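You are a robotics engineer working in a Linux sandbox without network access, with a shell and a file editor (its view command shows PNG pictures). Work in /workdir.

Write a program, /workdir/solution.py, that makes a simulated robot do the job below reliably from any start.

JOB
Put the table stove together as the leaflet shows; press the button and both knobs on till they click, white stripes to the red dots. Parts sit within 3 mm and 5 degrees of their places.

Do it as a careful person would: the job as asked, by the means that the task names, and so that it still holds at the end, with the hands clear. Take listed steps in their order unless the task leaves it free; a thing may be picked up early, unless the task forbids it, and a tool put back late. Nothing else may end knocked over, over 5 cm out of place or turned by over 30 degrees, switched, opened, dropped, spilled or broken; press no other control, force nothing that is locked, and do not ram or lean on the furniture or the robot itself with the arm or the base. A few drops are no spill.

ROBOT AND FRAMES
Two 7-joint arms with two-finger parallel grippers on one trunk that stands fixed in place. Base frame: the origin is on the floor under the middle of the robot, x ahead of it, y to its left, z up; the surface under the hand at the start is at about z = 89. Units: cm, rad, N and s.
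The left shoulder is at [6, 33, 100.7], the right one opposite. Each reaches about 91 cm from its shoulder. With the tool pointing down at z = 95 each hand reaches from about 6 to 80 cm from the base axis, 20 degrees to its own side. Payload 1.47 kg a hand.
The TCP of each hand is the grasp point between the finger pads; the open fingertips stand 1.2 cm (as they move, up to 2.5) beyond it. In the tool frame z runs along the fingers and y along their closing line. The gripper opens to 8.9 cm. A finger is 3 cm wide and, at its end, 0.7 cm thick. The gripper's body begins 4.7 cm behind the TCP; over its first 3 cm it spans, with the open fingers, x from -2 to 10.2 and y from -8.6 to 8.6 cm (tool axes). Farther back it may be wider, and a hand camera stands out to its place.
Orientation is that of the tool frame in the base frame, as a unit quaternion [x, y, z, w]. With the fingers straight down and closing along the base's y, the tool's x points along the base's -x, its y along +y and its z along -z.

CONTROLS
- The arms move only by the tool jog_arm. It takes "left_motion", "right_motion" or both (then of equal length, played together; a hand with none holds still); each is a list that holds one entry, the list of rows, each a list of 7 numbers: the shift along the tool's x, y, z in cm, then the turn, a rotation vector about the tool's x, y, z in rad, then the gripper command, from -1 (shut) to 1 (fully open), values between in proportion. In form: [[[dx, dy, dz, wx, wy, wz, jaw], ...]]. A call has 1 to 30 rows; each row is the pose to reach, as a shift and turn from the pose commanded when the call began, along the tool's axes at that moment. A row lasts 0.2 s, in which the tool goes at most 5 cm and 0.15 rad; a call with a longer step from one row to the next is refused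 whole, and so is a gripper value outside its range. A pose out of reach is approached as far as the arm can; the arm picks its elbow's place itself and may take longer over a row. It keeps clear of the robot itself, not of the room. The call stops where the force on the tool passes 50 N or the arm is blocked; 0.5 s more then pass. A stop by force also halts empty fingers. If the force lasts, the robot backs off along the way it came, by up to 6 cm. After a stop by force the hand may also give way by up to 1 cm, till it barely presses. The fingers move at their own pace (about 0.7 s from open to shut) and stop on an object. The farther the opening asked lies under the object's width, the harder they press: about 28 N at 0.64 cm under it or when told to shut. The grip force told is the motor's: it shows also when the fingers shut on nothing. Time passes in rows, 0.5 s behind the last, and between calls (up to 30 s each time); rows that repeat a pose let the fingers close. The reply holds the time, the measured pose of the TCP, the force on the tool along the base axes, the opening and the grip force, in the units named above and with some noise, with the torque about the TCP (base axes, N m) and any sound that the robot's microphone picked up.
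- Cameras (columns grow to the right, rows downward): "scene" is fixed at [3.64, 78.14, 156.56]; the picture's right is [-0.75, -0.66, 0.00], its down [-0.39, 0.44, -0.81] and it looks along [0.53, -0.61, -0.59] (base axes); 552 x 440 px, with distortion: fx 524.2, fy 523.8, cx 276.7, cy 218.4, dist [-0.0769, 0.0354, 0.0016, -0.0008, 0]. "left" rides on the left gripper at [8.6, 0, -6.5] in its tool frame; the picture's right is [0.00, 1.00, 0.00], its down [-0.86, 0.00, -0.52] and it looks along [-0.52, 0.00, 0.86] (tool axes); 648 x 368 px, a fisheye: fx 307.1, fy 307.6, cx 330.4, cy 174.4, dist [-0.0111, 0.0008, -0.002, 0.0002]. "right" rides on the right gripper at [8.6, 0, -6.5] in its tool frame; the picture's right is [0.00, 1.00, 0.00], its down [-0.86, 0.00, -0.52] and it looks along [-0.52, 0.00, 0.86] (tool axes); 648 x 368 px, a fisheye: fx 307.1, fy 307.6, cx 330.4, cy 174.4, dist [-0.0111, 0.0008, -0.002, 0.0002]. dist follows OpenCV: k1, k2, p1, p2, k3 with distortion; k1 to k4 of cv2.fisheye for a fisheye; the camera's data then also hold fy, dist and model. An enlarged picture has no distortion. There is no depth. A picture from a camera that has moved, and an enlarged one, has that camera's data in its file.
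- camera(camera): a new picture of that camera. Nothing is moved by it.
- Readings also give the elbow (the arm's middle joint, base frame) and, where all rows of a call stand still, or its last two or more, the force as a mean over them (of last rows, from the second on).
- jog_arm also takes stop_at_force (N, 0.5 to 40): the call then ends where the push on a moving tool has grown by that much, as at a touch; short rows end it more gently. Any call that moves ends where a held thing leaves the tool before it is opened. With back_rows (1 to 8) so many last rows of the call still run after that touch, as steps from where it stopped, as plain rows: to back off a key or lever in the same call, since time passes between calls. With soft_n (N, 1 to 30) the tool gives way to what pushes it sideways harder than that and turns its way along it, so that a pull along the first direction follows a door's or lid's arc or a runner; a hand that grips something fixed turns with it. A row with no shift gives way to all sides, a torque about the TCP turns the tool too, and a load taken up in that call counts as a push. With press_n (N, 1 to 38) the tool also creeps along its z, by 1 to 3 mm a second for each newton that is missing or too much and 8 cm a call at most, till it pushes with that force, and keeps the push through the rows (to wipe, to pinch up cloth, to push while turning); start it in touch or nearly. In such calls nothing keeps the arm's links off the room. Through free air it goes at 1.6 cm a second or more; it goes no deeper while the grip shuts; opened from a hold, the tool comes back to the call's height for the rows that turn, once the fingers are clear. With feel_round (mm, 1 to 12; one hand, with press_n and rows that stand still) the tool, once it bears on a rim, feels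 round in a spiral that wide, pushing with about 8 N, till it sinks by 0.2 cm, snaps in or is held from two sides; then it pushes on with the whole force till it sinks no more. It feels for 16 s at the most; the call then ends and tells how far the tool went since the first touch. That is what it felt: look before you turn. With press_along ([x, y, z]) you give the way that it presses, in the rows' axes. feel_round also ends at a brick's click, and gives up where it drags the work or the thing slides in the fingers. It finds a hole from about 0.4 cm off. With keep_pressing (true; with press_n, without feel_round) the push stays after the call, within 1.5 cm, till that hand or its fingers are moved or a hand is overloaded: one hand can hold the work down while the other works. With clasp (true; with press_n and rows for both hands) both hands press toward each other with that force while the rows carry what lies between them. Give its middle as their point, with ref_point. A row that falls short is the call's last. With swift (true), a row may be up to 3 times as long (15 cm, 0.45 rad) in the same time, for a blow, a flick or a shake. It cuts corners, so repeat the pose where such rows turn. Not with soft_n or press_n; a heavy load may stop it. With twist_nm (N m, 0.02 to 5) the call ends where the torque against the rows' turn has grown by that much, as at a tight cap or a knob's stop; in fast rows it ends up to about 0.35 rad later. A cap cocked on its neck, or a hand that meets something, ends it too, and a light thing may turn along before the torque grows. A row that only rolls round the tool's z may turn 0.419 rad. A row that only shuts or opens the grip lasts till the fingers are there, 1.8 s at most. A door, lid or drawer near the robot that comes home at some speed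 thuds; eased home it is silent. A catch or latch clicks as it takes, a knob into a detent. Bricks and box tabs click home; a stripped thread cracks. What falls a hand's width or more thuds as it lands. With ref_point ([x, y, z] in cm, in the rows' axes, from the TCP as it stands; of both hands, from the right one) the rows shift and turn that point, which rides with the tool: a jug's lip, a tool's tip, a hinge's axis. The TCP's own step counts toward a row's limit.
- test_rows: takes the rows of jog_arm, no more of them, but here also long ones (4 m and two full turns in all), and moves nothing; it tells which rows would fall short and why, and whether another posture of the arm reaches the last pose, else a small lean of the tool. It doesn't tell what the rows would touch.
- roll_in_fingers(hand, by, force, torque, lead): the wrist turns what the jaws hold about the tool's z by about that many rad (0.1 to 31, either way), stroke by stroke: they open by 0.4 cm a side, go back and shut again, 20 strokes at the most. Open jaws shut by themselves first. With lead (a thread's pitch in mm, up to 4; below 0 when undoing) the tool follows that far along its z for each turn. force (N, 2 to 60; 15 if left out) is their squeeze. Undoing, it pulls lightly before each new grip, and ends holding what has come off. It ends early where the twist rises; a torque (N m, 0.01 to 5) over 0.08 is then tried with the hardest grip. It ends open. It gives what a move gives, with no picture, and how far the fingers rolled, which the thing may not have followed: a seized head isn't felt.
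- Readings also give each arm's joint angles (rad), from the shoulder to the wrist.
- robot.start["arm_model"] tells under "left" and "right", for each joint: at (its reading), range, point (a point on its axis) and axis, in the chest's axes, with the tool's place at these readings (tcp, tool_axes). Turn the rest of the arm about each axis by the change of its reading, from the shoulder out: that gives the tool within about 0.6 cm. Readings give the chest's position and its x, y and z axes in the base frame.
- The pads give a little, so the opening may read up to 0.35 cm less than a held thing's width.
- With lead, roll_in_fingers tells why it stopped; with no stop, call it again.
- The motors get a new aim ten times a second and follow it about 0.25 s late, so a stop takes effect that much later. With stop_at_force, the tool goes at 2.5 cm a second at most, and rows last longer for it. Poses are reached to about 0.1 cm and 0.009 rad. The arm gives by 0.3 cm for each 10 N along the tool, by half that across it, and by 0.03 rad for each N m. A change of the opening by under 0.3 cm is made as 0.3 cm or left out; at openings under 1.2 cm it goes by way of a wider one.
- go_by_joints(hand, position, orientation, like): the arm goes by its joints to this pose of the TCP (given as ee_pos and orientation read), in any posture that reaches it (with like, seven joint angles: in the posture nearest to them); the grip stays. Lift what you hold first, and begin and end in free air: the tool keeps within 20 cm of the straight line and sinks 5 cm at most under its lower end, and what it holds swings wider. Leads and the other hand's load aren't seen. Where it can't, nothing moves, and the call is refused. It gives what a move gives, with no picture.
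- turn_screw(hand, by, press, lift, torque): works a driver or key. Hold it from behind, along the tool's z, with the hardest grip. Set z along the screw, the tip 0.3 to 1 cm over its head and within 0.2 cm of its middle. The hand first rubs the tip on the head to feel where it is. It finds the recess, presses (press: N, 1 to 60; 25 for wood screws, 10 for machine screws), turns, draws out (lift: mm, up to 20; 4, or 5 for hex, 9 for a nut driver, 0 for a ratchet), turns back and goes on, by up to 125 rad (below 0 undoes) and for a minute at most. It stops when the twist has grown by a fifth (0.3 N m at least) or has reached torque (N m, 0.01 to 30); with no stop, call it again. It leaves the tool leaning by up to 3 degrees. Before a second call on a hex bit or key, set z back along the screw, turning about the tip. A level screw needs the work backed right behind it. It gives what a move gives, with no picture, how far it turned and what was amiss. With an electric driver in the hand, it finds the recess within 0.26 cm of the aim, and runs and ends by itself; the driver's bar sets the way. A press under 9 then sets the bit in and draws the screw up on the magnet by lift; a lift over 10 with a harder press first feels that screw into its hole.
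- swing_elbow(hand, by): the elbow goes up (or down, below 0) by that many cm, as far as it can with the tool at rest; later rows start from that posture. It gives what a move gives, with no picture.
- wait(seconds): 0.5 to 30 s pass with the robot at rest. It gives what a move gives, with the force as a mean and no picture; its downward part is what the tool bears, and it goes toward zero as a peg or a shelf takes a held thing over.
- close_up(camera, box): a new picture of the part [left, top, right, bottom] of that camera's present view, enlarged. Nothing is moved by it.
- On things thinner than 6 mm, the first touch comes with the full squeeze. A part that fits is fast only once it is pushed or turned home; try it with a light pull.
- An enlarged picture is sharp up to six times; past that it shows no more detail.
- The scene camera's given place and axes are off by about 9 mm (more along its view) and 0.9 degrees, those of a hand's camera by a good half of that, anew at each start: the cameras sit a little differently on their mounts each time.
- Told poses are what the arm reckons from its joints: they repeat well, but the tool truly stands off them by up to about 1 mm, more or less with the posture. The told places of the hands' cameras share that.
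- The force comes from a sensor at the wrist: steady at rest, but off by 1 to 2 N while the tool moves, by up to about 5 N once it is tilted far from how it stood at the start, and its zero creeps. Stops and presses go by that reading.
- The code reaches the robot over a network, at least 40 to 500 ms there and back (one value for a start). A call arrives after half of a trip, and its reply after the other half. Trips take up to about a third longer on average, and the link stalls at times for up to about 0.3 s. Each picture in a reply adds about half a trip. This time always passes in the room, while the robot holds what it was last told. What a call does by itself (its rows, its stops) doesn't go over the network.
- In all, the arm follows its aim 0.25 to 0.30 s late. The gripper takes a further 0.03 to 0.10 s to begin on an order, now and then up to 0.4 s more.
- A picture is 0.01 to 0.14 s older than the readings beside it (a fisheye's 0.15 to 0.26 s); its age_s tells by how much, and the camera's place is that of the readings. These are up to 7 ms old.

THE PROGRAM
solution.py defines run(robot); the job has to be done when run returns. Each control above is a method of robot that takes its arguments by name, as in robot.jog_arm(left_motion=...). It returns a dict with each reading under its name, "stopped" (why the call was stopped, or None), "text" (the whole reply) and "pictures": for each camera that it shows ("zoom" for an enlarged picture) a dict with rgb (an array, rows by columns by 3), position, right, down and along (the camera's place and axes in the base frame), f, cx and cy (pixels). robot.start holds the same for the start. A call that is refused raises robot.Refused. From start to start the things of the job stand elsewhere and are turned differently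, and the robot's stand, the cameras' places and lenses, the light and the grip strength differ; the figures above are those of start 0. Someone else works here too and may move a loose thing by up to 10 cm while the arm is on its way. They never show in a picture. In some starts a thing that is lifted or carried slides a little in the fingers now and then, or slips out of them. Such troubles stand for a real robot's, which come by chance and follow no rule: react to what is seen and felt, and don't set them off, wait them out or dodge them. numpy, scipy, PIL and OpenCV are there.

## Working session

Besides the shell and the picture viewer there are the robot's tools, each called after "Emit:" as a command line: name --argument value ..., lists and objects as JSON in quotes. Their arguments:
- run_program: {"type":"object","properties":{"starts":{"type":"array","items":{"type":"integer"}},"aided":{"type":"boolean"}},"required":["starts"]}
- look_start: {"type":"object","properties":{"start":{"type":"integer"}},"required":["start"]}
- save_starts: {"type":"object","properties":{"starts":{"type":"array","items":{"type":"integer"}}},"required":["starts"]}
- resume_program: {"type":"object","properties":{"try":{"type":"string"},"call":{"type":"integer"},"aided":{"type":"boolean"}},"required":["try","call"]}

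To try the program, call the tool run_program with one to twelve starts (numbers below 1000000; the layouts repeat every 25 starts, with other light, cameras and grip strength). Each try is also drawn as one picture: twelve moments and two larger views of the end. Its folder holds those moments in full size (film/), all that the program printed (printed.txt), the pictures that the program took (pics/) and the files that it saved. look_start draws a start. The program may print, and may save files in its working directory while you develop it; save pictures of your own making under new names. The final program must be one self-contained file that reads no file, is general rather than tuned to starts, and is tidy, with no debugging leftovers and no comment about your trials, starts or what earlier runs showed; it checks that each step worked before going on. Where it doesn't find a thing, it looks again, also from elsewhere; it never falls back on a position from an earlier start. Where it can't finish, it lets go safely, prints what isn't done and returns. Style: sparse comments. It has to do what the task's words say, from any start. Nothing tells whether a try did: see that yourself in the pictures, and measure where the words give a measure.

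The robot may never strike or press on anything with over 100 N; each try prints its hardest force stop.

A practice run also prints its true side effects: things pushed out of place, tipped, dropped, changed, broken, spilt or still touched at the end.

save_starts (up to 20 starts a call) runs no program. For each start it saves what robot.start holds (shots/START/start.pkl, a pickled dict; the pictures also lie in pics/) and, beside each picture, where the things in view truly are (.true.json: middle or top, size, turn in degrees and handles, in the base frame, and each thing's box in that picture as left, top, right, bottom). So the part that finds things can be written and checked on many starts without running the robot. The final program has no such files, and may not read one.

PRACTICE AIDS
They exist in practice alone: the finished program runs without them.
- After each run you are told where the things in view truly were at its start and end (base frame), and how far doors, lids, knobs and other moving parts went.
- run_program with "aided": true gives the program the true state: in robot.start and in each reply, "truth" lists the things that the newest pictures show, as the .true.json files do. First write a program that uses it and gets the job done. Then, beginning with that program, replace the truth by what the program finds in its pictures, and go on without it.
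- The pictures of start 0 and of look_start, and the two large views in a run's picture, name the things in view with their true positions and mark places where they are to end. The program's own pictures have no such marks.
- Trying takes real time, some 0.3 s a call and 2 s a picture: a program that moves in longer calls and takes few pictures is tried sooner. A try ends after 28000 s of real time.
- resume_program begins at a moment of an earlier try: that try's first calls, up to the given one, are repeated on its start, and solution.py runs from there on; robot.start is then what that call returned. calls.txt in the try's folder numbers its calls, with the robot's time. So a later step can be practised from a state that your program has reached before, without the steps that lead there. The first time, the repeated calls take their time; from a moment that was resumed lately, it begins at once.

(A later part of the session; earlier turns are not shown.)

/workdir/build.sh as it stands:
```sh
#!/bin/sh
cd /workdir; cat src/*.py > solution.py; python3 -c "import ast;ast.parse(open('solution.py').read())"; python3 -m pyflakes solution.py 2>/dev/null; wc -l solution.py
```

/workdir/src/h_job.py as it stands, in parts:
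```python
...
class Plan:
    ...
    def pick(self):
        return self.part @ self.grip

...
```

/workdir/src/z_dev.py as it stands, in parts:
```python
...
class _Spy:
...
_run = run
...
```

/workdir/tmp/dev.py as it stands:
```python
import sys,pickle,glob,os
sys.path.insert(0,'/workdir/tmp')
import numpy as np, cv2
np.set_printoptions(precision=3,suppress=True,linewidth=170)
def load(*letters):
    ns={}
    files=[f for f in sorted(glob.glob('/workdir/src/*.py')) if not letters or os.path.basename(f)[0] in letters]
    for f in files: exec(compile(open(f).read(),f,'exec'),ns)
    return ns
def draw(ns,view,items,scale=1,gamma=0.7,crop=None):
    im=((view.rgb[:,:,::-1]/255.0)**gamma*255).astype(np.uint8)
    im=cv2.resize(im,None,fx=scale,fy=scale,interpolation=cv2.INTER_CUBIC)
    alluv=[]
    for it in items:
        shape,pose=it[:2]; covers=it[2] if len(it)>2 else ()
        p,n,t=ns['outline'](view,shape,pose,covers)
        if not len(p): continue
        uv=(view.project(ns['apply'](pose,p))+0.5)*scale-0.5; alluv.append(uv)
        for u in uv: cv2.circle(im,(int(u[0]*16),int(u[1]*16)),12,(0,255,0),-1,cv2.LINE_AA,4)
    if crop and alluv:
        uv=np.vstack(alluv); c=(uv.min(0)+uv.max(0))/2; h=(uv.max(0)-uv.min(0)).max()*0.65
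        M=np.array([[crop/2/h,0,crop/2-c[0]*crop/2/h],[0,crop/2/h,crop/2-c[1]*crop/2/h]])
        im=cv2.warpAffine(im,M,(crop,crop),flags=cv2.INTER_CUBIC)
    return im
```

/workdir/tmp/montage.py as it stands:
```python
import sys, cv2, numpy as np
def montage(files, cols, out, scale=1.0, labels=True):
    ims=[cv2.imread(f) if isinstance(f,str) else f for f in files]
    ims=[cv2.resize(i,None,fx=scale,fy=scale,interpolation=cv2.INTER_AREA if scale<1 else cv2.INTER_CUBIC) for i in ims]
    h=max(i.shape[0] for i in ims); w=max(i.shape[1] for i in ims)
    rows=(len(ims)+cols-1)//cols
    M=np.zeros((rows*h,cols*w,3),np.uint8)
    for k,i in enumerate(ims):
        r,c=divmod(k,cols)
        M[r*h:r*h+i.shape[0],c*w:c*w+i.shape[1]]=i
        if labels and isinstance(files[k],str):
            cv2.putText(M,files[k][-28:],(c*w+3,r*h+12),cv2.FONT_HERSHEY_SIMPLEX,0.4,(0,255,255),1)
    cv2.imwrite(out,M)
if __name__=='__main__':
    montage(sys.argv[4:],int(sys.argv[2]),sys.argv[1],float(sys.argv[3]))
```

```bash
cd /workdir && cat src/e_models.py src/f_search.py src/g_hand.py
```

```text
# ---------------------------------------------------------------- the things

TABLE_Z, TRAY_Z, STOVE_Z = 89.0, 89.4, 95.0


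def lathe(*profile, x=0.0, y=0.0, n=48):
    return np.vstack([ring(r, z, x, y, n) for r, z in profile])


def block(xs, ys, zs, bevel=0.0):
    corners = []
    for cut in (np.ones((3, 3)) - np.eye(3)) * bevel if bevel else [np.zeros(3)]:
        ends = [(lo + c, hi - c) for (lo, hi), c in zip((xs, ys, zs), cut)]
        corners += [(x, y, z) for x in ends[0] for y in ends[1] for z in ends[2]]
    return np.array(corners, float)


def circle_edge(radius, z, x=0.0, y=0.0, n=32):
    return ring(radius, z, x, y, n), ring(1, 0, n=n)[:, :2]


def joined(edges):
    return np.vstack([p for p, _ in edges]), np.vstack([n for _, n in edges])


def top_rims(solids):
    rims = []
    for solid in solids:
        hull = cv2.convexHull(solid[:, :2].astype(np.float32))[:, 0].astype(float)
        rims.append(along_loop(np.column_stack([hull, np.full(len(hull), solid[:, 2].max())]), 0.5)[0])
    return np.vstack(rims)


class Kind:
    """A sort of part, with its origin under its middle.

    sign: a level pattern of edges that it is sought by; width, tip, offset: the grip's width, the
    fingertips' height and their distance from its middle; period: the turn after which it looks
    the same (0 if round); lean: how far the hand may lean on it.
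    """

    def __init__(self, name, shape, sign, width, tip, offset=0.0, period=0.0, lean=0.45):
        self.name, self.shape, self.sign = name, shape, sign
        self.width, self.tip, self.offset, self.period, self.lean = width, tip, offset, period, lean
        self.height = shape.points[:, 2].max()
        self.radius = np.hypot(*shape.points[:, :2].T).max()
        self.rims = top_rims(shape.solids)

    def turns(self):
        """The turns about its axis that leave it as it is."""
        return [upright(0, 0, 0, a) for a in np.arange(0, 6.28, self.period or math.pi / 12)]


def tube_kind():
    solids = [lathe((1.2, 1.2), (1.2, 2.16), (1.16, 2.2)), lathe((0.745, 0), (0.825, 0.08), (0.825, 1.2))]
    return Kind("tube", Shape(solids, creases=[ring(0.75, 2.2)], tone="brass"), circle_edge(1.3, 1.5), 2.4, 1.3)


def crown_kind(name, r, bore):
    marks = [(ring(bore + 0.125, 3.0), "any"), (ring(bore, 2.9), "any")]
    shape = Shape([lathe((r, 0), (r, 2.95), (r - 0.05, 3.0))], marks, [ring(r - 0.03, 2.98)], "any")
    return Kind(name, shape, joined([circle_edge(r, 3.0), circle_edge(bore + 0.06, 3.0)]), 2 * r, 1.0)


def lid_kind(name, r, spigot):
    solids = [lathe((r, 0.6), (r, 1.3), (r - 0.3, 1.5)), lathe((spigot - 0.12, 0), (spigot, 0.12), (spigot, 0.6))]
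    return Kind(name, Shape(solids, creases=[ring(r - 0.3, 1.5), ring(r, 1.3)]), circle_edge(r + 0.1, 1.0), 2 * r, 0.3)


def grate_kind():
    side = [lathe((0.29, 0), (0.39, 0.1), (0.39, 2.92), (0.31, 3.0), x=6.79, y=6.79, n=16),
            block((6.5, 7.08), (-6.79, 6.79), (1.95, 2.93), 0.06),
            block((2.62, 7.06), (-0.29, 0.29), (4.25, 5.2), 0.06),
            block((6.1, 7.06), (-0.29, 0.29), (2.85, 4.35), 0.06)]
    bar = [(np.array([(6.8 + 0.45 * s, y, 2.45) for y in (-5.5, -4.2, -2.9, -1.6, 1.6, 2.9, 4.2, 5.5)]),
            np.tile([s, 0.0], (8, 1))) for s in (1, -1)]
    turns = [upright(0, 0, 0, k * math.pi / 2) for k in range(4)]
    sign = joined([(apply(t, p), n @ t[:2, :2].T) for t in turns for p, n in bar])
    shape = Shape([apply(t, s) for t in turns for s in side])
    return Kind("grate", shape, sign, 0.58, 3.6, offset=4.8, period=math.pi / 2, lean=0.65)


def knob_kind():
    solids = [lathe((1.7, 0), (1.7, 1.0), (1.6, 1.1)), block((-1.58, 1.58), (-0.58, 0.58), (0.9, 2.4), 0.12)]
    stripe = np.array([(0.2, -0.14, 2.41), (1.4, -0.14, 2.41), (1.4, 0.14, 2.41), (0.2, 0.14, 2.41)])
    return Kind("knob", Shape(solids, [(stripe, "white")]), circle_edge(1.85, 0.9), 1.18, 1.2,
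                period=2 * math.pi, lean=0.3)


def button_kind():
    shape = Shape([lathe((0.9, 0), (0.9, 1.3), (0.7, 1.5))], creases=[ring(0.7, 1.5)], tone="red")
    return Kind("button", shape, circle_edge(1.0, 0.7), 1.8, 0.25)


CROWNS = crown_kind("large crown", 2.8, 2.15), crown_kind("small crown", 2.25, 1.65)
LIDS = lid_kind("large lid", 2.9, 2.1), lid_kind("small lid", 2.35, 1.6)
TUBE, GRATE, KNOB, BUTTON = tube_kind(), grate_kind(), knob_kind(), button_kind()

# The stove's axes: origin on its top between the burners, x to its back, y to its left.
BURNER_YS, SHAFT_YS, BUTTON_Y, CONTROLS_X = (9.8, -9.8), (5.4, -5.4), 14.0, -12.4
SOCKETS = [(a * 6.8, y + b * 6.8) for y in BURNER_YS for a in (1, -1) for b in (1, -1)]
STOVE_BODY = block((-16.0, 9.0), (-19.5, 19.5), (-6.0, 0.0))
STOVE = Kind(
    "stove",
    Shape([lathe((0.9, 0), (0.9, 0.55), (0.85, 0.6), x=x, y=y, n=24) for x, y in SOCKETS]
          + [lathe((0.3, 0), (0.3, 0.7), (0.2, 0.8), x=CONTROLS_X, y=BUTTON_Y, n=16)],
          [(ring(5.985, 0.02, 0, y, 96), "black") for y in BURNER_YS]
          + [(ring(0.44, 0.02, -10.0, y, 24), "red") for y in SHAFT_YS]),
    joined([circle_edge(6.0, 0, 0, y) for y in BURNER_YS] + [circle_edge(1.0, 0, x, y, 4) for x, y in SOCKETS]),
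    0, 0, period=2 * math.pi)


# ---------------------------------------------------------------- searching


def sign_peaks(view, kind, z, middle, half, count):
    """The likeliest poses of a kind of thing that stands on that level near the middle."""
    points, normals = kind.sign
    blur = np.clip(0.03 * kind.radius + 0.12, 0.15, 0.45)
    cell = 0.75 * blur
    rim = int(np.hypot(*points[:, :2].T).max() / cell) + 2
    xs, ys = (middle[k] + cell * np.arange(-int(half[k] / cell) - rim, int(half[k] / cell) + rim + 1) for k in (0, 1))
    grid = np.stack(np.broadcast_arrays(xs[:, None], ys[None, :], z + points[0, 2]), -1).reshape(-1, 3)
    uv = view.project(grid)
    seen = view.shows(uv) & ~view.hides(grid)
    rgb = cv2.GaussianBlur(view.sample(uv.reshape(len(xs), len(ys), 2)), (0, 0), blur / cell)
    tone = tone_of(rgb, kind.shape.tone)
    gx, gy = (g / (cv2.blur(rgb.mean(2), (7, 7)) + 15) for g in np.gradient(tone))
    weight = seen.reshape(tone.shape) / np.sqrt(gx * gx + gy * gy + (0.02 if kind.shape.tone == "any" else 0.06) ** 2)
    gx, gy = (gx * weight).astype(np.float32), (gy * weight).astype(np.float32)
    nx, ny = len(xs) - 2 * rim, len(ys) - 2 * rim
    best, best_yaw = np.full((nx, ny), -1.0), np.zeros((nx, ny))
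    period = {KNOB: 0, STOVE: math.pi}.get(kind, kind.period)
    for yaw in np.arange(0, period, 2 * blur / kind.radius) if period else [0.0]:
        turn = rot([0, 0, yaw])[:2, :2]
        total = np.zeros((nx, ny), np.float32)
        for (i, j), (a, b) in zip(np.rint(points[:, :2] @ turn.T / cell).astype(int) + rim, normals @ turn.T):
            along = float(a) * gx[i:i + nx, j:j + ny] + float(b) * gy[i:i + nx, j:j + ny]
            total += along * along if kind.shape.tone == "any" else along
        best_yaw[total > best] = yaw
        best = np.maximum(best, total)
    peaks = []
    for _ in range(count):
        i, j = np.unravel_index(np.argmax(best), best.shape)
        if best[i, j] < 0.25 * len(points):
            break
        peaks.append(upright(xs[i + rim], ys[j + rim], z, best_yaw[i, j]))
        cv2.circle(best, (int(j), int(i)), int(max(1.5, 0.3 * kind.radius) / cell), -1.0, -1)
    return peaks


def stripe_yaw(view, pose):
    yaws = np.arange(72) * math.pi / 36
    spots = [[apply(pose, (r * math.cos(a), r * math.sin(a), 2.4)) for r in (0.5, 0.8, 1.1)] for a in yaws]
    light = view.sample(view.project(np.reshape(spots, (-1, 3))).reshape(72, 3, 2)).mean(axis=(1, 2))
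    return yaws[np.argmax(light - 0.5 * (np.roll(light, 7) + np.roll(light, -7)))]


def solid_share(view, kind, pose):
    """How much of a black thing's top is black; other kinds pass."""
    if kind not in LIDS and kind is not KNOB:
        return 1.0
    top = np.vstack([ring(s * kind.radius, 1.2, n=16) for s in (0.3, 0.6, 0.8)])
    around = ring(kind.radius + 1.3, 0.5, n=24)
    inside, outside = (view.sample(view.project(apply(pose, p))[None]).mean(2)[0] for p in (top, around))
    return float(np.mean(inside < 0.75 * np.percentile(outside, 70)))


def search(view, kind, z, middle, half, count=4):
    """Fits of a kind of thing that stands at that height near the middle, best first."""
    fits = []
    for pose in sign_peaks(view, kind, z, middle, half, count):
        if kind is KNOB:
            pose = pose @ upright(0, 0, 0, stripe_yaw(view, pose))
        if kind is STOVE and pose[0, 0] < 0:
            pose = pose @ upright(0, 0, 0, math.pi)
        spread = [0.6, 0.6, 0.2, 0, 0, 0.1 * bool(kind.period)]
        if kind in (GRATE, STOVE):
            spread[2:5] = 0.4, 0.02, 0.02
        found = fit([view], kind.shape, pose, spread, reach=0.6)
        found.score *= min(1.0, found.shown / (0.3 if kind is STOVE else 0.6))
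        found.score *= min(1.0, solid_share(view, kind, found.pose) / 0.8)
        fits.append(found)
    return sorted(fits, key=lambda f: -f.score)


# ---------------------------------------------------------------- the hands

DOWN = np.diag([-1.0, 1.0, -1.0])
FULL_OPENING, REACH, WRIST_RANGE = 8.88, 63.3, 2.2


def tool_pose(position, yaw, pitch=0.0):
    """Fingers down; at yaw 0 the camera is on the robot's side, and pitch raises it."""
    return rigid(rot([0, 0, yaw]) @ DOWN @ rot([0, pitch, 0]), position)


def lean_of(up):
    """The level rotation vector that tips the vertical into that direction."""
    axis = np.cross([0, 0, 1.0], up)
    return axis * math.atan2(np.linalg.norm(axis), up[2]) / max(np.linalg.norm(axis), 1e-9)


def fingertip(opening):
    return float(np.interp(opening, [0, 1.8, 3.1, 4.5, 5.3, 6.7, 8.9], [2.44, 2.5, 2.5, 2.37, 2.23, 1.96, 1.23]))


def gripper_gap(pose, opening, points):
    """The least distance from the points to the gripper."""
    x, y, z = apply(inv(pose), points).T
    tip, half, p = fingertip(opening), opening / 2, np.column_stack([x, np.abs(y), z])
    boxes = [((-1.5, half, -9), (1.5, half + 1.0, tip)), ((-1.6, half, -9), (1.6, half + 1.8, tip - 1.5)),
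             ((-1.8, half, -9), (1.8, half + 2.8, tip - 3.2)), ((-2.2, 0, -30), (2.2, half + 4.4, tip - 5.3)),
             ((0, 0, -30), (10.3, 2.2, -4.6)), ((-9, 0, -30), (9, 5, -7.5))]
    return min(np.linalg.norm(p - np.clip(p, low, high), axis=1).min() for low, high in boxes)


class Hand:
    def __init__(self, robot, name):
        self.robot, self.name, self.side = robot, name, 1 if name == "left" else -1
        self.state, self.jaw, self.mount = robot.start, 1.0, np.zeros(6)
        self.shoulder = np.add(self.state["chest position"], self.state["arm_model"][name]["point"][0])
        self.camera, self.aim, self.heard = np.eye(4), self.pose, ""
        self.lens = self.view_of(self.state["pictures"][name])

    def reading(self, key):
        return np.array(self.state[f"{self.name}_{key}"], float)

    @property
    def pose(self):
        return rigid(Rotation.from_quat(self.reading("orientation")).as_matrix(), self.reading("ee_pos"))

    @property
    def opening(self):
        return float(self.reading("gripper_width"))

    def bearing(self, position):
        return math.atan2(position[1] - self.shoulder[1], position[0] - self.shoulder[0])

    def angles(self, pose, near=0.0):
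        """The wrist's turn (0 with the camera away from the shoulder) and the tool's lean."""
        lean = lean_of(-pose[:3, 2])
        yaw = yaw_of(rot(-lean) @ pose[:3, :3] @ DOWN)
        return near + wrap(yaw - self.bearing(pose[:3, 3]) - math.pi - near), lean

    def wrist(self, pose):
        z = pose[:3, 2]
        away = pose[:3, 3] - self.shoulder
        across = away - z * (away @ z)
        return away - 24.68 * z - 7.63 * across / np.linalg.norm(across)

    def stretch(self, pose):
        return np.linalg.norm(self.wrist(pose))

    def reaches(self, pose):
        return 28 < self.stretch(pose) < REACH and abs(self.angles(pose)[0]) < WRIST_RANGE

    def within_reach(self, pose):
        while self.stretch(pose) > REACH and np.hypot(*(pose[:2, 3] - self.shoulder[:2])) > 30:
            a = self.bearing(pose[:3, 3])
            pose = shifted(pose, -0.5 * math.cos(a), -0.5 * math.sin(a))
        return pose

    def above(self, spot, height, turn=0.0, pitch=0.0):
        """A pose from which the camera sees the spot well."""
        pose = tool_pose(spot, self.bearing(spot) + math.pi + turn, pitch)
        return self.within_reach(pose @ rigid(shift=(0, 0, -height)))

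    def jog(self, rows, **options):
        rows = [[float(v) for v in row] + [self.jaw] for row in rows]
        self.state = self.robot.jog_arm(**{f"{self.name}_motion": [rows]}, **options)
        self.heard += " ".join(line for line in self.state["text"].splitlines() if line.startswith("heard"))

    def go(self, goal, step=4.0, **options):
        """Moves in a straight line; tells whether it got there."""
        start = self.aim
        turn, lean = self.angles(start, self.side * self.reading("joint angles")[6])
        turn_to, lean_to = self.angles(goal)
        yaw, yaw_to = turn + self.bearing(start[:3, 3]) + math.pi, turn_to + self.bearing(goal[:3, 3]) + math.pi
        way = goal[:3, 3] - start[:3, 3]
        swing = math.hypot(yaw_to - yaw, np.linalg.norm(lean_to - lean))
        n = int(max(np.linalg.norm(way) / step, swing / 0.125)) + 1
        shares = np.arange(1, n + 1) / n
        if n > 2 and step > 1:
            shares = np.concatenate([[0.35 / n], shares[:-1], [1 - 0.35 / n, 1.0]])
        poses = [rigid(rot(lean + s * (lean_to - lean)) @ rot([0, 0, yaw + s * (yaw_to - yaw)]) @ DOWN,
                       start[:3, 3] + s * way) for s in shares] + [goal]
        for first in range(0, len(poses), 30):
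            part = poses[first:first + 30]
            self.jog([six_of(inv(self.aim) @ p) for p in part], **options)
            off = six_of(inv(part[-1]) @ self.pose)
            if self.state["stopped"] or np.linalg.norm(off[:3]) > 0.8 or np.linalg.norm(off[3:]) > 0.06:
                self.aim = self.pose
                return False
            # The pose that the arm holds as commanded isn't told, so it is reckoned along.
            self.aim = part[-1] @ twist(off * (0 if options else 0.35))
        return True

    def settle(self, goal):
        for _ in range(2):
            if apart(self.pose, goal) > 0.07:
                self.aim = self.aim @ twist(0.7 * six_of(inv(self.aim) @ self.pose))
                self.go(goal)

    def elbow_sag(self):
        """How far the elbow stands below the highest place that it could swing to."""
        tool, elbow = self.pose, self.reading("elbow") - self.shoulder
        line = self.wrist(tool) / self.stretch(tool)
        across = elbow - line * (elbow @ line)
        return np.linalg.norm(across) * math.sqrt(1 - line[2] ** 2) - across[2]

    def raise_elbow(self):
        sag = self.elbow_sag()
        if sag > 0.8:
            self.state = self.robot.swing_elbow(hand=self.name, by=float(sag + 1))
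            self.aim = self.pose

    def press(self, force, rows=8, **options):
        """Pushes straight down with that force."""
        self.jog([np.zeros(6)] * rows, press_n=force, press_along=(-self.aim[2, :3]).tolist(), **options)
        self.aim = self.pose

    def travel(self, goal, height, step=4.0):
        """Goes to the goal, crossing at that height or more unless it is right above or below."""
        legs = [goal]
        if apart(self.aim, goal) > 1.0 or angle_between(self.aim, goal) > 0.2:
            legs = [self.within_reach(raised_to(pose, height)) for pose in (self.aim, goal)] + legs
        for leg in legs:
            if np.abs(leg - self.aim).max() > 0.1 and not self.go(leg, step):
                return False
        return True

    def set_opening(self, opening):
        jaw = float(np.clip(2 * opening / FULL_OPENING - 1, -1, 1))
        if jaw != self.jaw:
            self.jaw = jaw
            self.jog([np.zeros(6)] * 2)

    def fingers(self):
        """The fingers, as solids that hide what lies behind them."""
        tip, half = fingertip(self.opening) + 0.15, self.opening / 2
        section = (half - 0.1, tip), (half + 1.2, tip), (half - 0.1, -4.0), (half + 3.4, -4.0)
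        return [apply(self.pose, [(x, s * y, z) for x in (-1.7, 1.7) for y, z in section]) for s in (1, -1)]

    @property
    def eye(self):
        return self.pose @ self.camera @ twist(self.mount)

    def view_of(self, pic):
        view = View(pic, self.mount)
        self.camera = inv(self.pose) @ view.told
        return view.covered(self.fingers())

    def look(self):
        return self.view_of(self.robot.camera(camera=self.name)["pictures"][self.name])

    def zoom(self, spot, radius):
        half = self.lens.focal[0] * math.atan2(radius, np.linalg.norm(spot - self.eye[:3, 3]))
        half = int(np.clip(half, 54, self.lens.size[1] / 2))
        u, v = np.clip(self.lens.project(spot, self.eye)[0], half, self.lens.size - half).astype(int).tolist()
        reply = self.robot.close_up(camera=self.name, box=[u - half, v - half, u + half, v + half])
        return self.view_of(reply["pictures"]["zoom"])
```

```bash
cd /workdir && cat src/h_job.py src/z_dev.py
```

```text
# ---------------------------------------------------------------- the job


class Trouble(Exception):
    pass


class Step:
    """A part's place in the stove's axes, how high over it the part enters, and whether it clicks on."""

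    def __init__(self, kind, side, place, entry, clicks=False):
        self.kind, self.side, self.seat, self.entry, self.clicks = kind, side, upright(*place), entry, clicks
        self.name = f"{kind.name} on the {'left' if place[1] > 0 else 'right'}"


def leaflet_steps():
    burners = list(zip((1, -1), BURNER_YS, CROWNS, LIDS))
    return ([Step(TUBE, side, (0, y, 0), 1.2) for side, y, _, _ in burners]
            + [Step(crown, side, (0, y, 0), 1.2) for side, y, crown, _ in burners]
            + [Step(lid, side, (0, y, 2.4), 0.6) for side, y, _, lid in burners]
            + [Step(GRATE, side, (0, y, 0), 0.6) for side, y, _, _ in burners]
            + [Step(KNOB, side, (CONTROLS_X, y, 0), 0.8, clicks=True) for side, y in zip((1, -1), SHAFT_YS)]
            + [Step(BUTTON, -1, (CONTROLS_X, BUTTON_Y, 0), 0.8, clicks=True)])


def grips(kind, pitch):
    """Poses of the tool in the part's axes; a leaning hand takes it near the pads' low corner."""
    slide = min(0.6, 2 * pitch)
    edge = (-kind.offset, 0, kind.tip + (1.5 - slide) * math.tan(pitch))
    grip = tool_pose(edge, math.pi, pitch) @ rigid(shift=(slide, 0, -fingertip(kind.width)))
    return [grip, upright(0, 0, 0, math.pi) @ grip] if kind is KNOB else [grip]


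class Plan:
    """Which hand takes a part, how, where the part lies, and which way round it goes on its seat."""

    def __init__(self, hand, kind, grip, part, turn):
        self.hand, self.kind, self.grip, self.part, self.turn = hand, kind, grip, part, turn
        self.held = None

    @property
    def pick(self):
        return self.part @ self.grip

    @property
    def carried(self):
        return self.hand.eye @ self.held

    def tool_for(self, pose):
        return pose @ inv(self.carried) @ self.hand.pose


class Job:
    # Where to look for parts: a spot in the stove's axes and the wrist's turn, both as for the left hand.
    LOOKOUTS = (-5, 27.5, -1.5), (-21, 12, 0.0), (-4, 36, 1.5), (-2, 7, -1.2)
    # Views of the stove that calibrate a hand's camera: spot, height, wrist's turn, pitch.
    CALIBRATION = ((-5, 6, 15, -1.8, 0.0), (-5, 8, 9, -0.7, 0.35), (-3, 9, 7, 0.0, 0.2),
                   (-7, 5, 13, 0.5, -0.1), (-4, 7, 12, 1.8, 0.15))

    def __init__(self, robot):
        self.robot = robot
        self.hands = {hand.side: hand for hand in (Hand(robot, "left"), Hand(robot, "right"))}
        self.todo, self.done = leaflet_steps(), []
        self.stove, self.loose, self.bumps = upright(60, 0, STOVE_Z), [], []
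        self.busy = self.hands[1]

    # -- the room

    @property
    def top(self):
        return self.stove[2, 3]

    @property
    def free_height(self):
        return self.top + GRATE.height + 4.5

    def carry_height(self):
        return self.top + 1.2 + max([1.2] + [s.seat[2, 3] + s.kind.height for s in self.done])

    def seat(self, step):
        return self.stove @ step.seat

    def body(self):
        return [apply(self.stove, STOVE_BODY)]

    def mounted(self):
        return [solid for step in self.done for solid in step.kind.shape.placed(self.seat(step))]

    def obstacles(self, beside):
        """Points on the upper rims of all that stands around, but for what is at that pose."""
        things = [(step.kind, self.seat(step)) for step in self.done] + self.loose
        return np.vstack([apply(self.stove, top_rims([STOVE_BODY]))] + self.bumps
                         + [apply(pose, kind.rims) for kind, pose in things if apart(pose, beside) > 1.5])

    def move(self, hand, goal, height=None, step=4.0):
        if not hand.travel(goal, self.free_height if height is None else height, step):
            raise Trouble(f"the {hand.name} hand stopped short: {hand.state['stopped'] or 'out of reach'}")
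        if goal[2, 3] > self.free_height + 1 and hand.jaw > -1:
            hand.raise_elbow()

    def rest(self, hand):
        return tool_pose((46, self.stove[1, 3] + 40 * hand.side, self.top + 17), hand.side * 2.6)

    def use(self, hand, where):
        """Clears the other hand out of the way of work at that pose."""
        other, self.busy = self.hands[-hand.side], hand
        rest, back = self.rest(other), tool_pose((27, 33 * other.side, self.top + 27), other.side * 2.6)
        if apart(other.aim, back) > 3:
            if apart(other.aim, rest) > 3:
                self.move(other, rest)
            if apart(where, rest) < 25:
                if apart(hand.aim, rest) < 32:
                    self.move(hand, self.rest(hand))
                self.move(other, back)
        return hand

    # -- the stove and the cameras

    def find_stove(self):
        def best_in(*views):
            return best_of([f for view in views for f in search(view, STOVE, STOVE_Z, (60, 0), (25, 32), 3)
                            if f.shown > 0.5])

        found = best_in(*(hand.lens for hand in self.hands.values()))
        for side, y, turn in ((1, 12, -1.5), (-1, -8, 1.5), (1, 5, 0), (-1, -5, 0)):
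            if found.score < 0.8:
                hand = self.use(self.hands[side], self.stove)
                self.move(hand, hand.above((55, y, STOVE_Z), 20, turn))
                found = best_of([found, best_in(hand.look())])
        if found.score < 0.65:
            raise Trouble("the stove was not found")
        self.stove = upright(*found.pose[:2, 3], STOVE_Z, yaw_of(found.pose))

    def calibrate(self, hand):
        """Finds how the camera sits on the hand, and where the stove is, from several views of it."""
        seen = []
        for x, y, height, turn, pitch in self.CALIBRATION:
            spot = apply(self.stove, (x, hand.side * y, 0))
            self.move(self.use(hand, self.stove), hand.above(spot, height, hand.side * turn, pitch))
            view = hand.zoom(spot, 12)
            found = best_of([fit([view], STOVE.shape, f.pose, [1, 1, 1, 0.05, 0.05, 0.05], reach=0.4)
                             for f in search(view, STOVE, self.top, self.stove[:2, 3], (3, 3), 2)])
            if found.score > 0.7:
                seen.append((view, found))
        if len(seen) < 3:
            raise Trouble(f"the {hand.name} camera does not see the stove well")

        def misfit(x):
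            stove = self.stove @ upright(*x[6:])
            gaps = [x[:6] / [1, 1, 1, 0.02, 0.02, 0.02], [(stove[2, 3] - STOVE_Z) / 0.05]]
            for view, found in seen:
                lever = np.eye(6)
                lever[:3, 3:] = np.cross(np.eye(3), apply(inv(found.pose), view.eye))
                cov = found.cov + lever @ np.diag([0.03 ** 2] * 3 + [0.001 ** 2] * 3) @ lever.T
                gap = six_of(inv(found.pose) @ view.pose @ inv(view.told @ twist(x[:6])) @ stove)
                gaps.append(np.linalg.solve(np.linalg.cholesky(cov), gap))
            return np.concatenate(gaps)

        x = least_squares(misfit, np.zeros(10), loss="soft_l1", f_scale=2.0).x
        note("calibrated", hand, seen, misfit(x), x)
        hand.mount, self.stove = x[:6], self.stove @ upright(*x[6:])

    def sight_stove(self, step, plan):
        """Takes the stove's place anew, as this hand's camera sees it from over the seat."""
        seat = self.seat(step)
        covers = self.mounted() + step.kind.shape.placed(plan.carried)
        view = plan.hand.zoom(seat[:3, 3], 12).covered(covers)
        found = fit([view], STOVE.shape, self.stove, [0.15, 0.15, 0.05, 0.002, 0.002, 0.005], 0.4, seat)
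        note("stove", step, view, self.stove, found)
        if found.score > 0.7:
            self.stove = level(found.pose @ step.seat) @ inv(step.seat)
            return True
        found = best_of(search(plan.hand.look().covered(covers), STOVE, self.top, self.stove[:2, 3], (11, 11), 3))
        if found.score < 0.7:
            raise Trouble("the stove is not where it was")
        self.stove = upright(*found.pose[:2, 3], self.top, yaw_of(found.pose))
        return False

    # -- finding and taking a part

    def survey(self, side, lookout):
        """Looks over a stretch of the table and lists the loose parts there, likeliest first."""
        x, y, turn = lookout
        spot = self.stove @ upright(x, side * y, TRAY_Z - STOVE_Z)
        hand = self.use(self.hands[side], spot)
        self.move(hand, hand.above(spot[:3, 3], 23 if y > 10 else 27, side * turn))
        view, fits = hand.look(), []
        for kind in dict.fromkeys(step.kind for step in self.todo):
            found = search(view.covered(self.body()), kind, spot[2, 3] - 0.1, spot[:2, 3] + (5, 0), (30, 25))
            found = [f for f in found if not over_stove(inv(self.stove) @ f.pose)]
            if y < 19:
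                found += [f for f in search(view, kind, self.top, apply(self.stove, (-3.5, 0, 0)), (14, 20), 6)
                          if all(apart(f.pose, self.seat(step)) > 2 for step in self.done)]
            fits += [(f.score, kind, f.pose) for f in found if f.score > 0.45]
        self.loose = []
        for _, kind, pose in sorted(fits, key=lambda f: -f[0]):
            if all(apart(pose, p) > 0.6 * (kind.radius + k.radius) or (k is GRATE) != (kind is GRATE)
                   for k, p in self.loose):
                self.loose.append((kind, pose))
        note("survey", view, fits)

    def best_turn(self, hand, kind, pose, grip, height):
        """The best way round to hold the part at that pose: its cost and the turn."""
        around, best = self.obstacles(pose), (math.inf, None)
        for turn in kind.turns():
            tool = pose @ turn @ grip
            if hand.reaches(tool) and hand.reaches(raised_to(tool, height)):
                gap = gripper_gap(tool, kind.width + 1.4, around)
                cost = 0.15 * abs(hand.angles(tool)[0]) + max(0.0, 1.3 - gap) ** 2 * 3 + 5 * (gap < 0.15)
                if apart(hand.aim, tool) < 6:
                    cost += 0.3 * angle_between(hand.aim, tool)
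                best = min(best, (cost, turn), key=lambda b: b[0])
        return best

    def plan(self, step, pose, hands):
        kind, best = step.kind, (math.inf, None)
        for hand in hands:
            for pitch in np.arange(0, kind.lean + 0.01, 0.05):
                own = 3 * pitch + 0.3 * (hand is not self.busy) + 1.5 * (apart(pose, self.rest(self.hands[-hand.side])) < 25)
                for grip in grips(kind, pitch) if own < best[0] else ():
                    height = max(self.free_height, self.carry_height() + grip[2, 3])
                    (cost, turn), (more, seat_turn) = (self.best_turn(hand, kind, at, grip, height)
                                                       for at in (pose, self.seat(step)))
                    if own + cost + more < best[0]:
                        best = own + cost + more, Plan(hand, kind, grip, pose @ turn, seat_turn)
        return best[1]

    def examine(self, step, pose):
        """Looks closely at a part, from above it and from where it will be taken. Gives a plan or None."""
        kind, views = step.kind, []
        plan = self.plan(step, pose, self.hands.values())
        for near in (False, True):
            if plan is None:
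                return None
            hand = self.use(plan.hand, pose)
            if near:
                hand.set_opening(kind.width + 1.4)
                self.move(hand, shifted(plan.pick, z=kind.height - kind.tip + 2.5), plan.pick[2, 3] + 6)
            else:
                back = plan.pick[:2, 0] * -4.5
                goal = raised_to(shifted(plan.pick, *back, 6 + kind.radius), self.free_height)
                self.move(hand, hand.within_reach(goal))
            view = hand.zoom(apply(pose, kind.shape.middle), kind.radius + 2.0)
            views.append(view.covered([] if over_stove(inv(self.stove) @ pose) else self.body()))
            found = best_of(search(views[-1], kind, pose[2, 3], pose[:2, 3], (2, 2), 2))
            note("examine", kind, views[-1], found)
            if found.score < 0.45 or apart(found.pose, pose) > (0.6 if near else 3):
                return None
            if near:
                tilt = 0.03 if kind is GRATE else 0
                found = fit(views, kind.shape, found.pose, [0.3, 0.3, 0.3, tilt, tilt, 0.1 * bool(kind.period)], 0.25)
                note("examined", kind, views, found)
            pose = found.pose
            plan = self.plan(step, pose, [hand])
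        return plan

    def seek(self, step):
        for side in (step.side, -step.side):
            for lookout in self.LOOKOUTS:
                for attempt in range(3):
                    self.survey(side, lookout)
                    poses = [pose for kind, pose in self.loose if kind is step.kind]
                    if len(poses) <= attempt // 2:
                        break
                    plan = self.examine(step, poses[attempt // 2])
                    if plan:
                        return plan
                    self.clear(self.busy)
        raise Trouble("the part was not found")

    def take(self, plan):
        hand, kind = plan.hand, plan.kind
        self.move(hand, shifted(plan.pick, z=kind.height - kind.tip + 0.7))
        if not hand.go(plan.pick, 0.4, stop_at_force=5) and hand.pose[2, 3] > plan.pick[2, 3] + 0.2:
            self.bumps.append(apply(hand.pose, [(0, s * (hand.opening / 2 + 0.4), 1.5) for s in (1, -1)]))
            raise Trouble("the fingers met something")
        hand.set_opening(0)
        note("gripped", plan)
        if not -0.5 < hand.opening - kind.width < 0.2:
            raise Trouble(f"the grip is {hand.opening:.1f} cm wide")
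        plan.held = inv(hand.eye) @ plan.part

    def clear(self, hand):
        """Lifts the empty hand away and opens it."""
        hand.go(hand.within_reach(raised_to(hand.aim, self.free_height)))
        hand.set_opening(FULL_OPENING)

    # -- setting it in place

    def see_held(self, plan):
        """Finds how the part sits in the fingers now; tells how far it has moved there."""
        hand, kind = plan.hand, plan.kind
        if hand.opening < kind.width - 0.5:
            raise Trouble("the part slipped out")
        view = hand.zoom(apply(plan.carried, kind.shape.middle), kind.radius + 1.0)
        pose, yaw = plan.carried, 0.02 * bool(kind.period)
        axes = pose @ upright(-kind.offset, 0, kind.tip + 0.7)
        found = fit([view], kind.shape, pose, [0.1, 0.1, 0.03, 0.01, 0.02, yaw], 0.15, axes)
        found.score += 0.08
        note("tight", found)
        for slides in SLIDES:
            if found.score < 0.9:
                starts = [axes @ twist([x, 0, z, 0, pitch, 0]) for x, z, pitch in slides]
                found = best_of([found] + [fit([view], kind.shape, start @ inv(axes) @ pose,
                                               [0.3, 0.1, 0.3, 0.01, 0.1, yaw], 0.35, start) for start in starts])
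        note("held", hand, kind, view, pose, axes, found)
        if found.score < 0.4:
            raise Trouble("the part is not seen in the fingers")
        plan.held = inv(view.pose) @ found.pose

    def over_seat(self, step, plan, rise):
        return plan.tool_for(shifted(self.seat(step) @ plan.turn, z=rise))

    def carry(self, step, plan):
        hand = plan.hand
        height = self.carry_height() + hand.pose[2, 3] - plan.part[2, 3]
        self.move(hand, raised_to(hand.aim, height), step=2.5)
        self.see_held(plan)
        lifted = plan.tool_for(raised_to(level(plan.carried), self.carry_height()))
        goal = self.over_seat(step, plan, step.entry + 1.2)
        if lifted[0, 3] > goal[0, 3] + 3:
            self.move(hand, shifted(lifted, x=goal[0, 3] - lifted[0, 3]), height, 2.5)
        self.move(hand, goal, lifted[2, 3], 2.5)

    def align(self, step, plan):
        hand = plan.hand
        for _ in range(5):
            self.see_held(plan)
            steady = self.sight_stove(step, plan)
            goal = self.over_seat(step, plan, step.entry + 1.2)
            if steady and apart(goal, hand.pose) < 0.4 and angle_between(goal, hand.pose) < 0.04:
                return
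            self.move(hand, goal, self.free_height, 2.5)
        raise Trouble("the part does not keep still in the fingers")

    def height_of(self, step, plan):
        return plan.carried[2, 3] - self.seat(step)[2, 3]

    def lower(self, step, plan):
        hand = plan.hand
        entry, home = self.over_seat(step, plan, step.entry + 0.35), self.over_seat(step, plan, -0.15)
        hand.heard = ""
        hand.go(entry, 0.5)
        hand.settle(entry)
        hand.go(home, 0.15, stop_at_force=6)
        note("lowered", step, plan)
        if self.height_of(step, plan) > step.entry - 0.3 and hand.opening > step.kind.width - 0.5:
            hand.press(12, feel_round=3)
            note("felt", step, plan)
        if self.height_of(step, plan) > step.entry - 0.3 or hand.opening < step.kind.width - 0.5:
            raise Trouble("the part does not go in")
        for force in (15, 28, 36) if step.clicks else ():
            if not clicked(hand):
                hand.press(force)
                note("pressed", step, plan)

    def let_go(self, plan):
        hand, kind = plan.hand, plan.kind
        hand.set_opening(kind.width + 1.4)
        hand.go(shifted(hand.aim, z=kind.height - kind.tip + 2.5), 1.0)

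    def set_down(self, plan):
        """Takes a part that is still in the fingers back to where it lay."""
        hand = plan.hand
        height = self.carry_height() + plan.grip[2, 3] + 1
        hand.travel(shifted(plan.tool_for(plan.part), z=2), height, 2.5)
        hand.go(shifted(hand.aim, z=-2.6), 0.3, stop_at_force=4)

    def check(self, step, hand):
        seat, kind = self.seat(step), step.kind
        hand.set_opening(FULL_OPENING)
        view = hand.zoom(apply(seat, kind.shape.middle), kind.radius + 1.5)
        found = fit([view], kind.shape, seat, [0.1, 0.1, 0.1, 0.03, 0.03, 0.1 * bool(kind.period)], 0.3)
        note("check", step, view, seat, found)
        if step.clicks and not clicked(hand):
            print("NO CLICK")

    def do(self, step):
        self.bumps = []
        for _ in range(5):
            plan = None
            try:
                plan = self.seek(step)
                self.take(plan)
                self.carry(step, plan)
                self.align(step, plan)
                self.lower(step, plan)
                self.let_go(plan)
                return self.check(step, plan.hand)
            except Trouble as trouble:
                print(f"{step.name}: {trouble}")
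                note("trouble", self.busy)
                if plan is None:
                    return
                if plan.held is not None and plan.hand.opening > 0.3:
                    self.set_down(plan)
                self.let_go(plan)
                self.clear(plan.hand)

    def run(self):
        self.find_stove()
        for side in (-1, 1):
            self.calibrate(self.hands[side])
        while self.todo:
            note("step", self.todo[0])
            self.do(self.todo[0])
            self.done.append(self.todo.pop(0))
        self.move(self.busy, self.rest(self.busy))


SLIDES = ([(0, 0, 0), (0, -0.1, 0.1), (0, -0.4, 0), (0.4, 0, 0), (-0.4, 0, 0)],)


def clicked(hand):
    return "snap" in hand.heard or "click" in hand.heard


def over_stove(pose):
    return bool(np.all((pose[:2, 3] > STOVE_BODY[:, :2].min(0)) & (pose[:2, 3] < STOVE_BODY[:, :2].max(0))))


def run(robot):
    Job(robot).run()


import pickle as _pickle, time as _time, traceback as _tb
np.set_printoptions(precision=3, suppress=True, linewidth=200)
_D = dict(n=0, truth={}, job=None, recs=[])
def _draw(view, items, name, crop=False):
    im = ((view.rgb[:, :, ::-1] / 255.0) ** 0.7 * 255).astype(np.uint8)
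    k = 2 if view.fisheye else 1
    im = cv2.resize(im, None, fx=k, fy=k, interpolation=cv2.INTER_CUBIC)
    for shape, pose, *rest in items:
        p, n, t, _ = outline(view, shape, pose)
        if len(p):
            uv = (view.project(apply(pose, p)) + 0.5) * k - 0.5
            for u in uv[::1 if view.fisheye else 2]: cv2.circle(im, (int(u[0] * 16), int(u[1] * 16)), 12, (0, 255, 0), -1, cv2.LINE_AA, 4)
            if rest: cv2.putText(im, rest[0], tuple(int(v) for v in uv.mean(0)), 0, 0.5, (0, 255, 255), 1)
    cv2.putText(im, f"{_D['n']} {name}", (4, 16), 0, 0.6, (0, 255, 255), 2)
    cv2.imwrite(f"dev_{_D['n']:03d}_{name.replace(' ', '_')}.jpg", im)
def _true(kind, pose):
    best = None
    for t in _D.get('last') or []:
        if kind.name.split()[-1] in t['name'] and 'tray' not in t['name']:
            d = np.hypot(*(np.array(t['centre'][:2]) - pose[:2, 3]))
            if best is None or d < best[0]: best = d, t
    if best is None: return ''
    t = best[1]
    return f"TRUE d={np.array(t['centre']) - apply(pose, kind.shape.middle)} yaw {t['yaw'] + 90} tilt {t['tilt']}"
def note(what, *a):
    job = _D['job']
    if what == 'calibrated':
        hand, seen, r, x = a
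        print(' calib', hand.name, x[:6], six_of(job.stove @ upright(*x[6:])), [round(f.score, 2) for _, f in seen], 'rms', np.sqrt(np.mean(r[7:].reshape(-1, 6) ** 2, axis=1)).round(1))
    elif what == 'survey':
        view, fits = a
        sc = {id(p): s for s, k, p in fits}
        print(' survey', ' '.join(f"{k.name}:{sc[id(p)]:.2f}({p[0,3]:.1f},{p[1,3]:.1f},{p[2,3]:.1f})" for k, p in job.loose))
        _draw(view, [(k.shape, p, f"{k.name} {sc[id(p)]:.2f}") for k, p in job.loose], 'survey')
    elif what == 'examine':
        kind, view, f = a
        print(' examine', round(f.score, 2), None if f.pose is None else f.pose[:3, 3].round(2))
        if f.score < 0.65: _draw(view, [] if f.pose is None else [(kind.shape, f.pose)], 'examine')
    elif what == 'examined':
        kind, views, f = a
        print(' examined', round(f.score, 2), six_of(f.pose), _true(kind, f.pose))
        _draw(views[-1], [(kind.shape, f.pose)], 'examined')
    elif what == 'gripped':
        plan, = a; h = plan.hand; t, l = h.angles(h.pose)
        print(' gripped', h.name, 'w', h.opening, 'F', h.reading('grasp_force'), f'turn {t:.2f} lean {np.linalg.norm(l):.2f}', 'gap', round(gripper_gap(plan.pick, plan.kind.width + 1.4, job.obstacles(plan.part)), 2))
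    elif what == 'tight':
        _D['tight'] = a[0].score
    elif what == 'held':
        hand, kind, view, pose, axes, f = a
        print(' held', round(_D['tight'], 2), round(f.score, 2), six_of(inv(axes) @ f.pose @ inv(pose) @ axes), 'w', hand.opening, _true(kind, f.pose))
        _draw(view, [(kind.shape, f.pose)], 'held')
    elif what == 'stove':
        step, view, old, f = a
        print(' stove', round(f.score, 2), round(f.shown, 2), six_of(inv(old @ step.seat) @ f.pose @ step.seat))
        if f.score < 0.85: _draw(view, [(STOVE.shape, f.pose)], 'stove')
    elif what in ('lowered', 'pressed', 'felt'):
        step, plan = a; hand = plan.hand
        print('', what, plan.carried[:3, 3] - job.seat(step)[:3, 3], 'F', hand.reading('contact_force'), 'w', hand.opening)
    elif what == 'check':
        step, view, seat, f = a
        print(' check', round(f.score, 2), six_of(inv(seat) @ f.pose), _true(step.kind, seat))
        _draw(view, [(step.kind.shape, f.pose)], 'check')
    elif what == 'trouble':
        print('TROUBLE at call', _D['n'], a[0].pose[:3, 3], 'w', a[0].opening)
        job.robot.wait(seconds=2)
        r = job.robot.camera(camera='scene'); a[0].look()
        for t in (r.get('truth') or []) + (_D.get('last') or []):
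            if job.todo[0].kind.name.split()[-1] in t['name']: print('      ', t['name'], t['centre'], t['yaw'], t['tilt'])
    elif what == 'step':
        print('STEP', a[0].name, 'call', _D['n'], 't', max(h.state['t'] for h in job.hands.values()))
    else:
        print(' ', what, *a)
def job_elbow(name):
    return [h for h in _D['job'].hands.values() if h.name == name][0].reading('elbow')
class _Spy:
    def __init__(self, robot): self._r = robot; self.start = robot.start; self.Refused = robot.Refused
    def __getattr__(self, name):
        def call(**kw):
            r = getattr(self._r, name)(**kw); _D['n'] += 1
            if r.get('truth'): _D['last'] = r['truth']
            extra = [l for l in r['text'].split('\n') if l.strip() and not l.startswith(('left_', 'right_', 'chest', 't:', 'right joints allow', 'left joints allow'))]
            extra = ['TOUCH' if 'changed by as much as was asked' in l else l for l in extra]
            if name not in ('camera', 'close_up') and (extra or r.get('stopped')): print('    ', _D['n'], name, extra)
            if name == 'swing_elbow' and 0: print('    swing', kw, job_elbow(kw['hand']), '->', r[kw['hand'] + '_elbow'], r[kw['hand'] + '_ee_pos'])
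            if 'right_elbow' in r:
                _D['elbow'] = min(_D.get('elbow', 0), r['right_elbow'][1])
                if r['right_elbow'][1] < -42 and 'right_motion' in kw: print('    ELBOW', _D['n'], r['right_elbow'], r['right_ee_pos'])
            return r
        return call
_Job = Job
class Job(_Job):
    def __init__(self, robot):
        _D['job'] = self
        super().__init__(robot)
_run = run
def run(robot):
    t0 = _time.process_time()
    try: _run(_Spy(robot))
    finally: print('END calls', _D['n'], 'cpu', round(_time.process_time() - t0, 1), 'elbow', _D.get('elbow'))
```

View /workdir/start0/pics/000_scene.png

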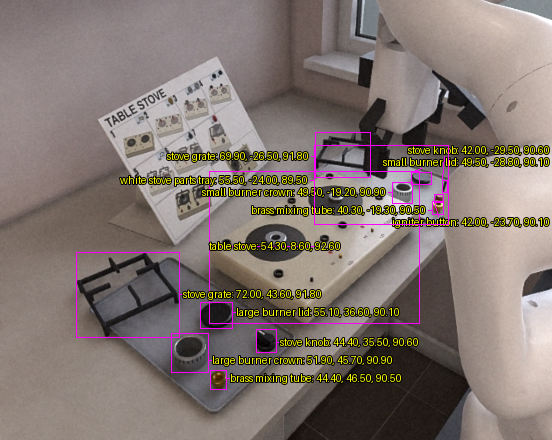

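```bash
cd /workdir && cat tmp/rep.py tmp/pick.py tmp/lay.py; ls runs/009_start7 | head -30; ls runs/009_start7/film; nproc; free -g | head -2
```

```text
"""summarise runs: only the unusual lines"""
import sys,re,numpy as np
def vec(s): return np.array(s.split(),float)
for f in sys.argv[1:]:
    print('==',f); n=''; k=0
    for l in open(f+'/printed.txt'):
        l=l.rstrip(); w=l.split(); show=True
        if not w: continue
        V=[vec(v) for v in re.findall(r'\[([-\d\.\se+]+)\]',l)]
        if w[0]=='STEP': n=l[5:].split(' call')[0].replace(' on the ','/'); k=0; show=False
        elif w[0]=='calib': show=V[-1].max()>2.5 or len(V[-1])<5
        elif w[0]=='survey': k+=1; show=k>1
        elif w[0]=='examine': show=float(w[1])<0.58
        elif w[0]=='examined': show=float(w[1])<0.6 or (len(V)>1 and abs(V[1]).max()>0.17)
        elif w[0]=='gripped': show=float(w[-1])<0.6 or float(w[5])<20
        elif w[0]=='held':
            g='grate' in n
            show=float(w[2])<0.6 or abs(V[0][[0,2]]).max()>(0.2 if g else 0.13) or abs(V[0][3:]).max()>(0.14 if g else 0.04) or (len(V)>1 and abs(V[1]).max()>0.2)
        elif w[0]=='stove': show=float(w[1])<0.8 or abs(V[0][:3]).max()>0.2
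        elif w[0]=='lowered': show=V[0][2]>0.25
        elif w[0]=='pressed': show=False
        elif w[0]=='check': show=float(w[1])<0.55 or abs(V[0][:3]).max()>0.16 or abs(V[0][3:]).max()>0.04
        elif re.match(r"\s+\d+ jog_arm \[('TOUCH'|'heard: snap'|, )+\]$",l): show=False
        if show: print('  ',n,'|',l.strip()[:230])
import sys,glob,re
from montage import montage
def files(run,step,what):
    L=[(l[5:].split(" call")[0].replace(" on the ","/"),int(l.split(' call ')[1].split()[0])) for l in open(f'/workdir/runs/{run}/printed.txt') if l.startswith('STEP')]+[('end',99999)]
    out=[]
    for (n,a),(_,b) in zip(L,L[1:]):
        if step in n: out+=[f for f in sorted(glob.glob(f'/workdir/runs/{run}/dev_*.jpg'),key=lambda f:int(f.split('dev_')[1].split('_')[0])) if a<int(f.split('dev_')[1].split('_')[0])<=b and re.search(what,f.split('dev_')[1])]
    return out
if __name__=='__main__':
    F=[]
    for a in sys.argv[3:]: F+=files(*a.split(':'))
    montage(F,int(sys.argv[1]),'/workdir/tmp/m.png',float(sys.argv[2]))
from dev import *
import json
def truth(s):
    T={}
    for c in ['scene','left','right']:
        for t in json.load(open(f'/workdir/shots/{s}/pics/000_{c}.true.json'))['things']: T[(t['name'],tuple(t['centre']))]=t
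    return list(T.values())
if __name__=='__main__':
  for s in range(12):
    T=truth(s); d=pickle.load(open(f'/workdir/shots/{s}/start.pkl','rb'))
    st=[t for t in T if t['name']=='table stove'][0]
    print(s,'stove',st['centre'],st['yaw'],'L',d['left_ee_pos'],d['left_orientation'],'R',d['right_ee_pos'],d['right_orientation'],d['chest position'])
    for sg in (1,-1):
        print('    ',' '.join(f"{t['name'].split()[-1]}({t['centre'][0]:.0f},{t['centre'][1]:.0f},{t['yaw']:.0f})" for t in sorted(T,key=lambda t:t['name'].split()[-1]) if t is not st and (t['centre'][1]-st['centre'][1])*sg>0))
calls.txt
dev_032_survey.jpg
dev_038_examined.jpg
dev_043_held.jpg
dev_045_held.jpg
dev_052_check.jpg
dev_056_survey.jpg
dev_062_examine.jpg
dev_066_survey.jpg
dev_072_examined.jpg
dev_077_held.jpg
dev_080_held.jpg
dev_087_check.jpg
dev_092_survey.jpg
dev_099_examined.jpg
dev_104_held.jpg
dev_107_held.jpg
dev_114_check.jpg
dev_118_survey.jpg
dev_120_survey.jpg
dev_122_examine.jpg
dev_125_survey.jpg
dev_127_examine.jpg
dev_130_survey.jpg
dev_136_examined.jpg
dev_141_held.jpg
dev_144_held.jpg
dev_151_check.jpg
dev_155_survey.jpg
dev_162_examined.jpg
00_0s.png
01_26s.png
02_52s.png
03_76s.png
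04_102s.png
05_133s.png
06_177s.png
07_227s.png
08_286s.png
09_355s.png
10_439s.png
11_534s.png
2
               total        used        free      shared  buff/cache   available
Mem:               3           0           3           0           0           3
```

```bash
cd /workdir && python3 - <<'E'
s=open('src/z_dev.py').read()
s=s.replace("_D = dict(n=0, truth={}, job=None, recs=[])\n","""_D = dict(n=0, truth={}, job=None, recs=[])
_print = print
def print(*a):
    with open('log.txt', 'a') as f: _print(*a, file=f)
""")
s=s.replace("""    try: _run(_Spy(robot))
""","""    try: _run(_Spy(robot))
    except Exception: print(_tb.format_exc()); raise
""")
open('src/z_dev.py','w').write(s)
for f in ('tmp/rep.py','tmp/pick.py'):
    s=open(f).read().replace('printed.txt','log.txt'); open(f,'w').write(s)
E
for d in runs/00[6-9]*; do cp $d/printed.txt $d/log.txt; done; ./build.sh
```

```text
1178 solution.py
```

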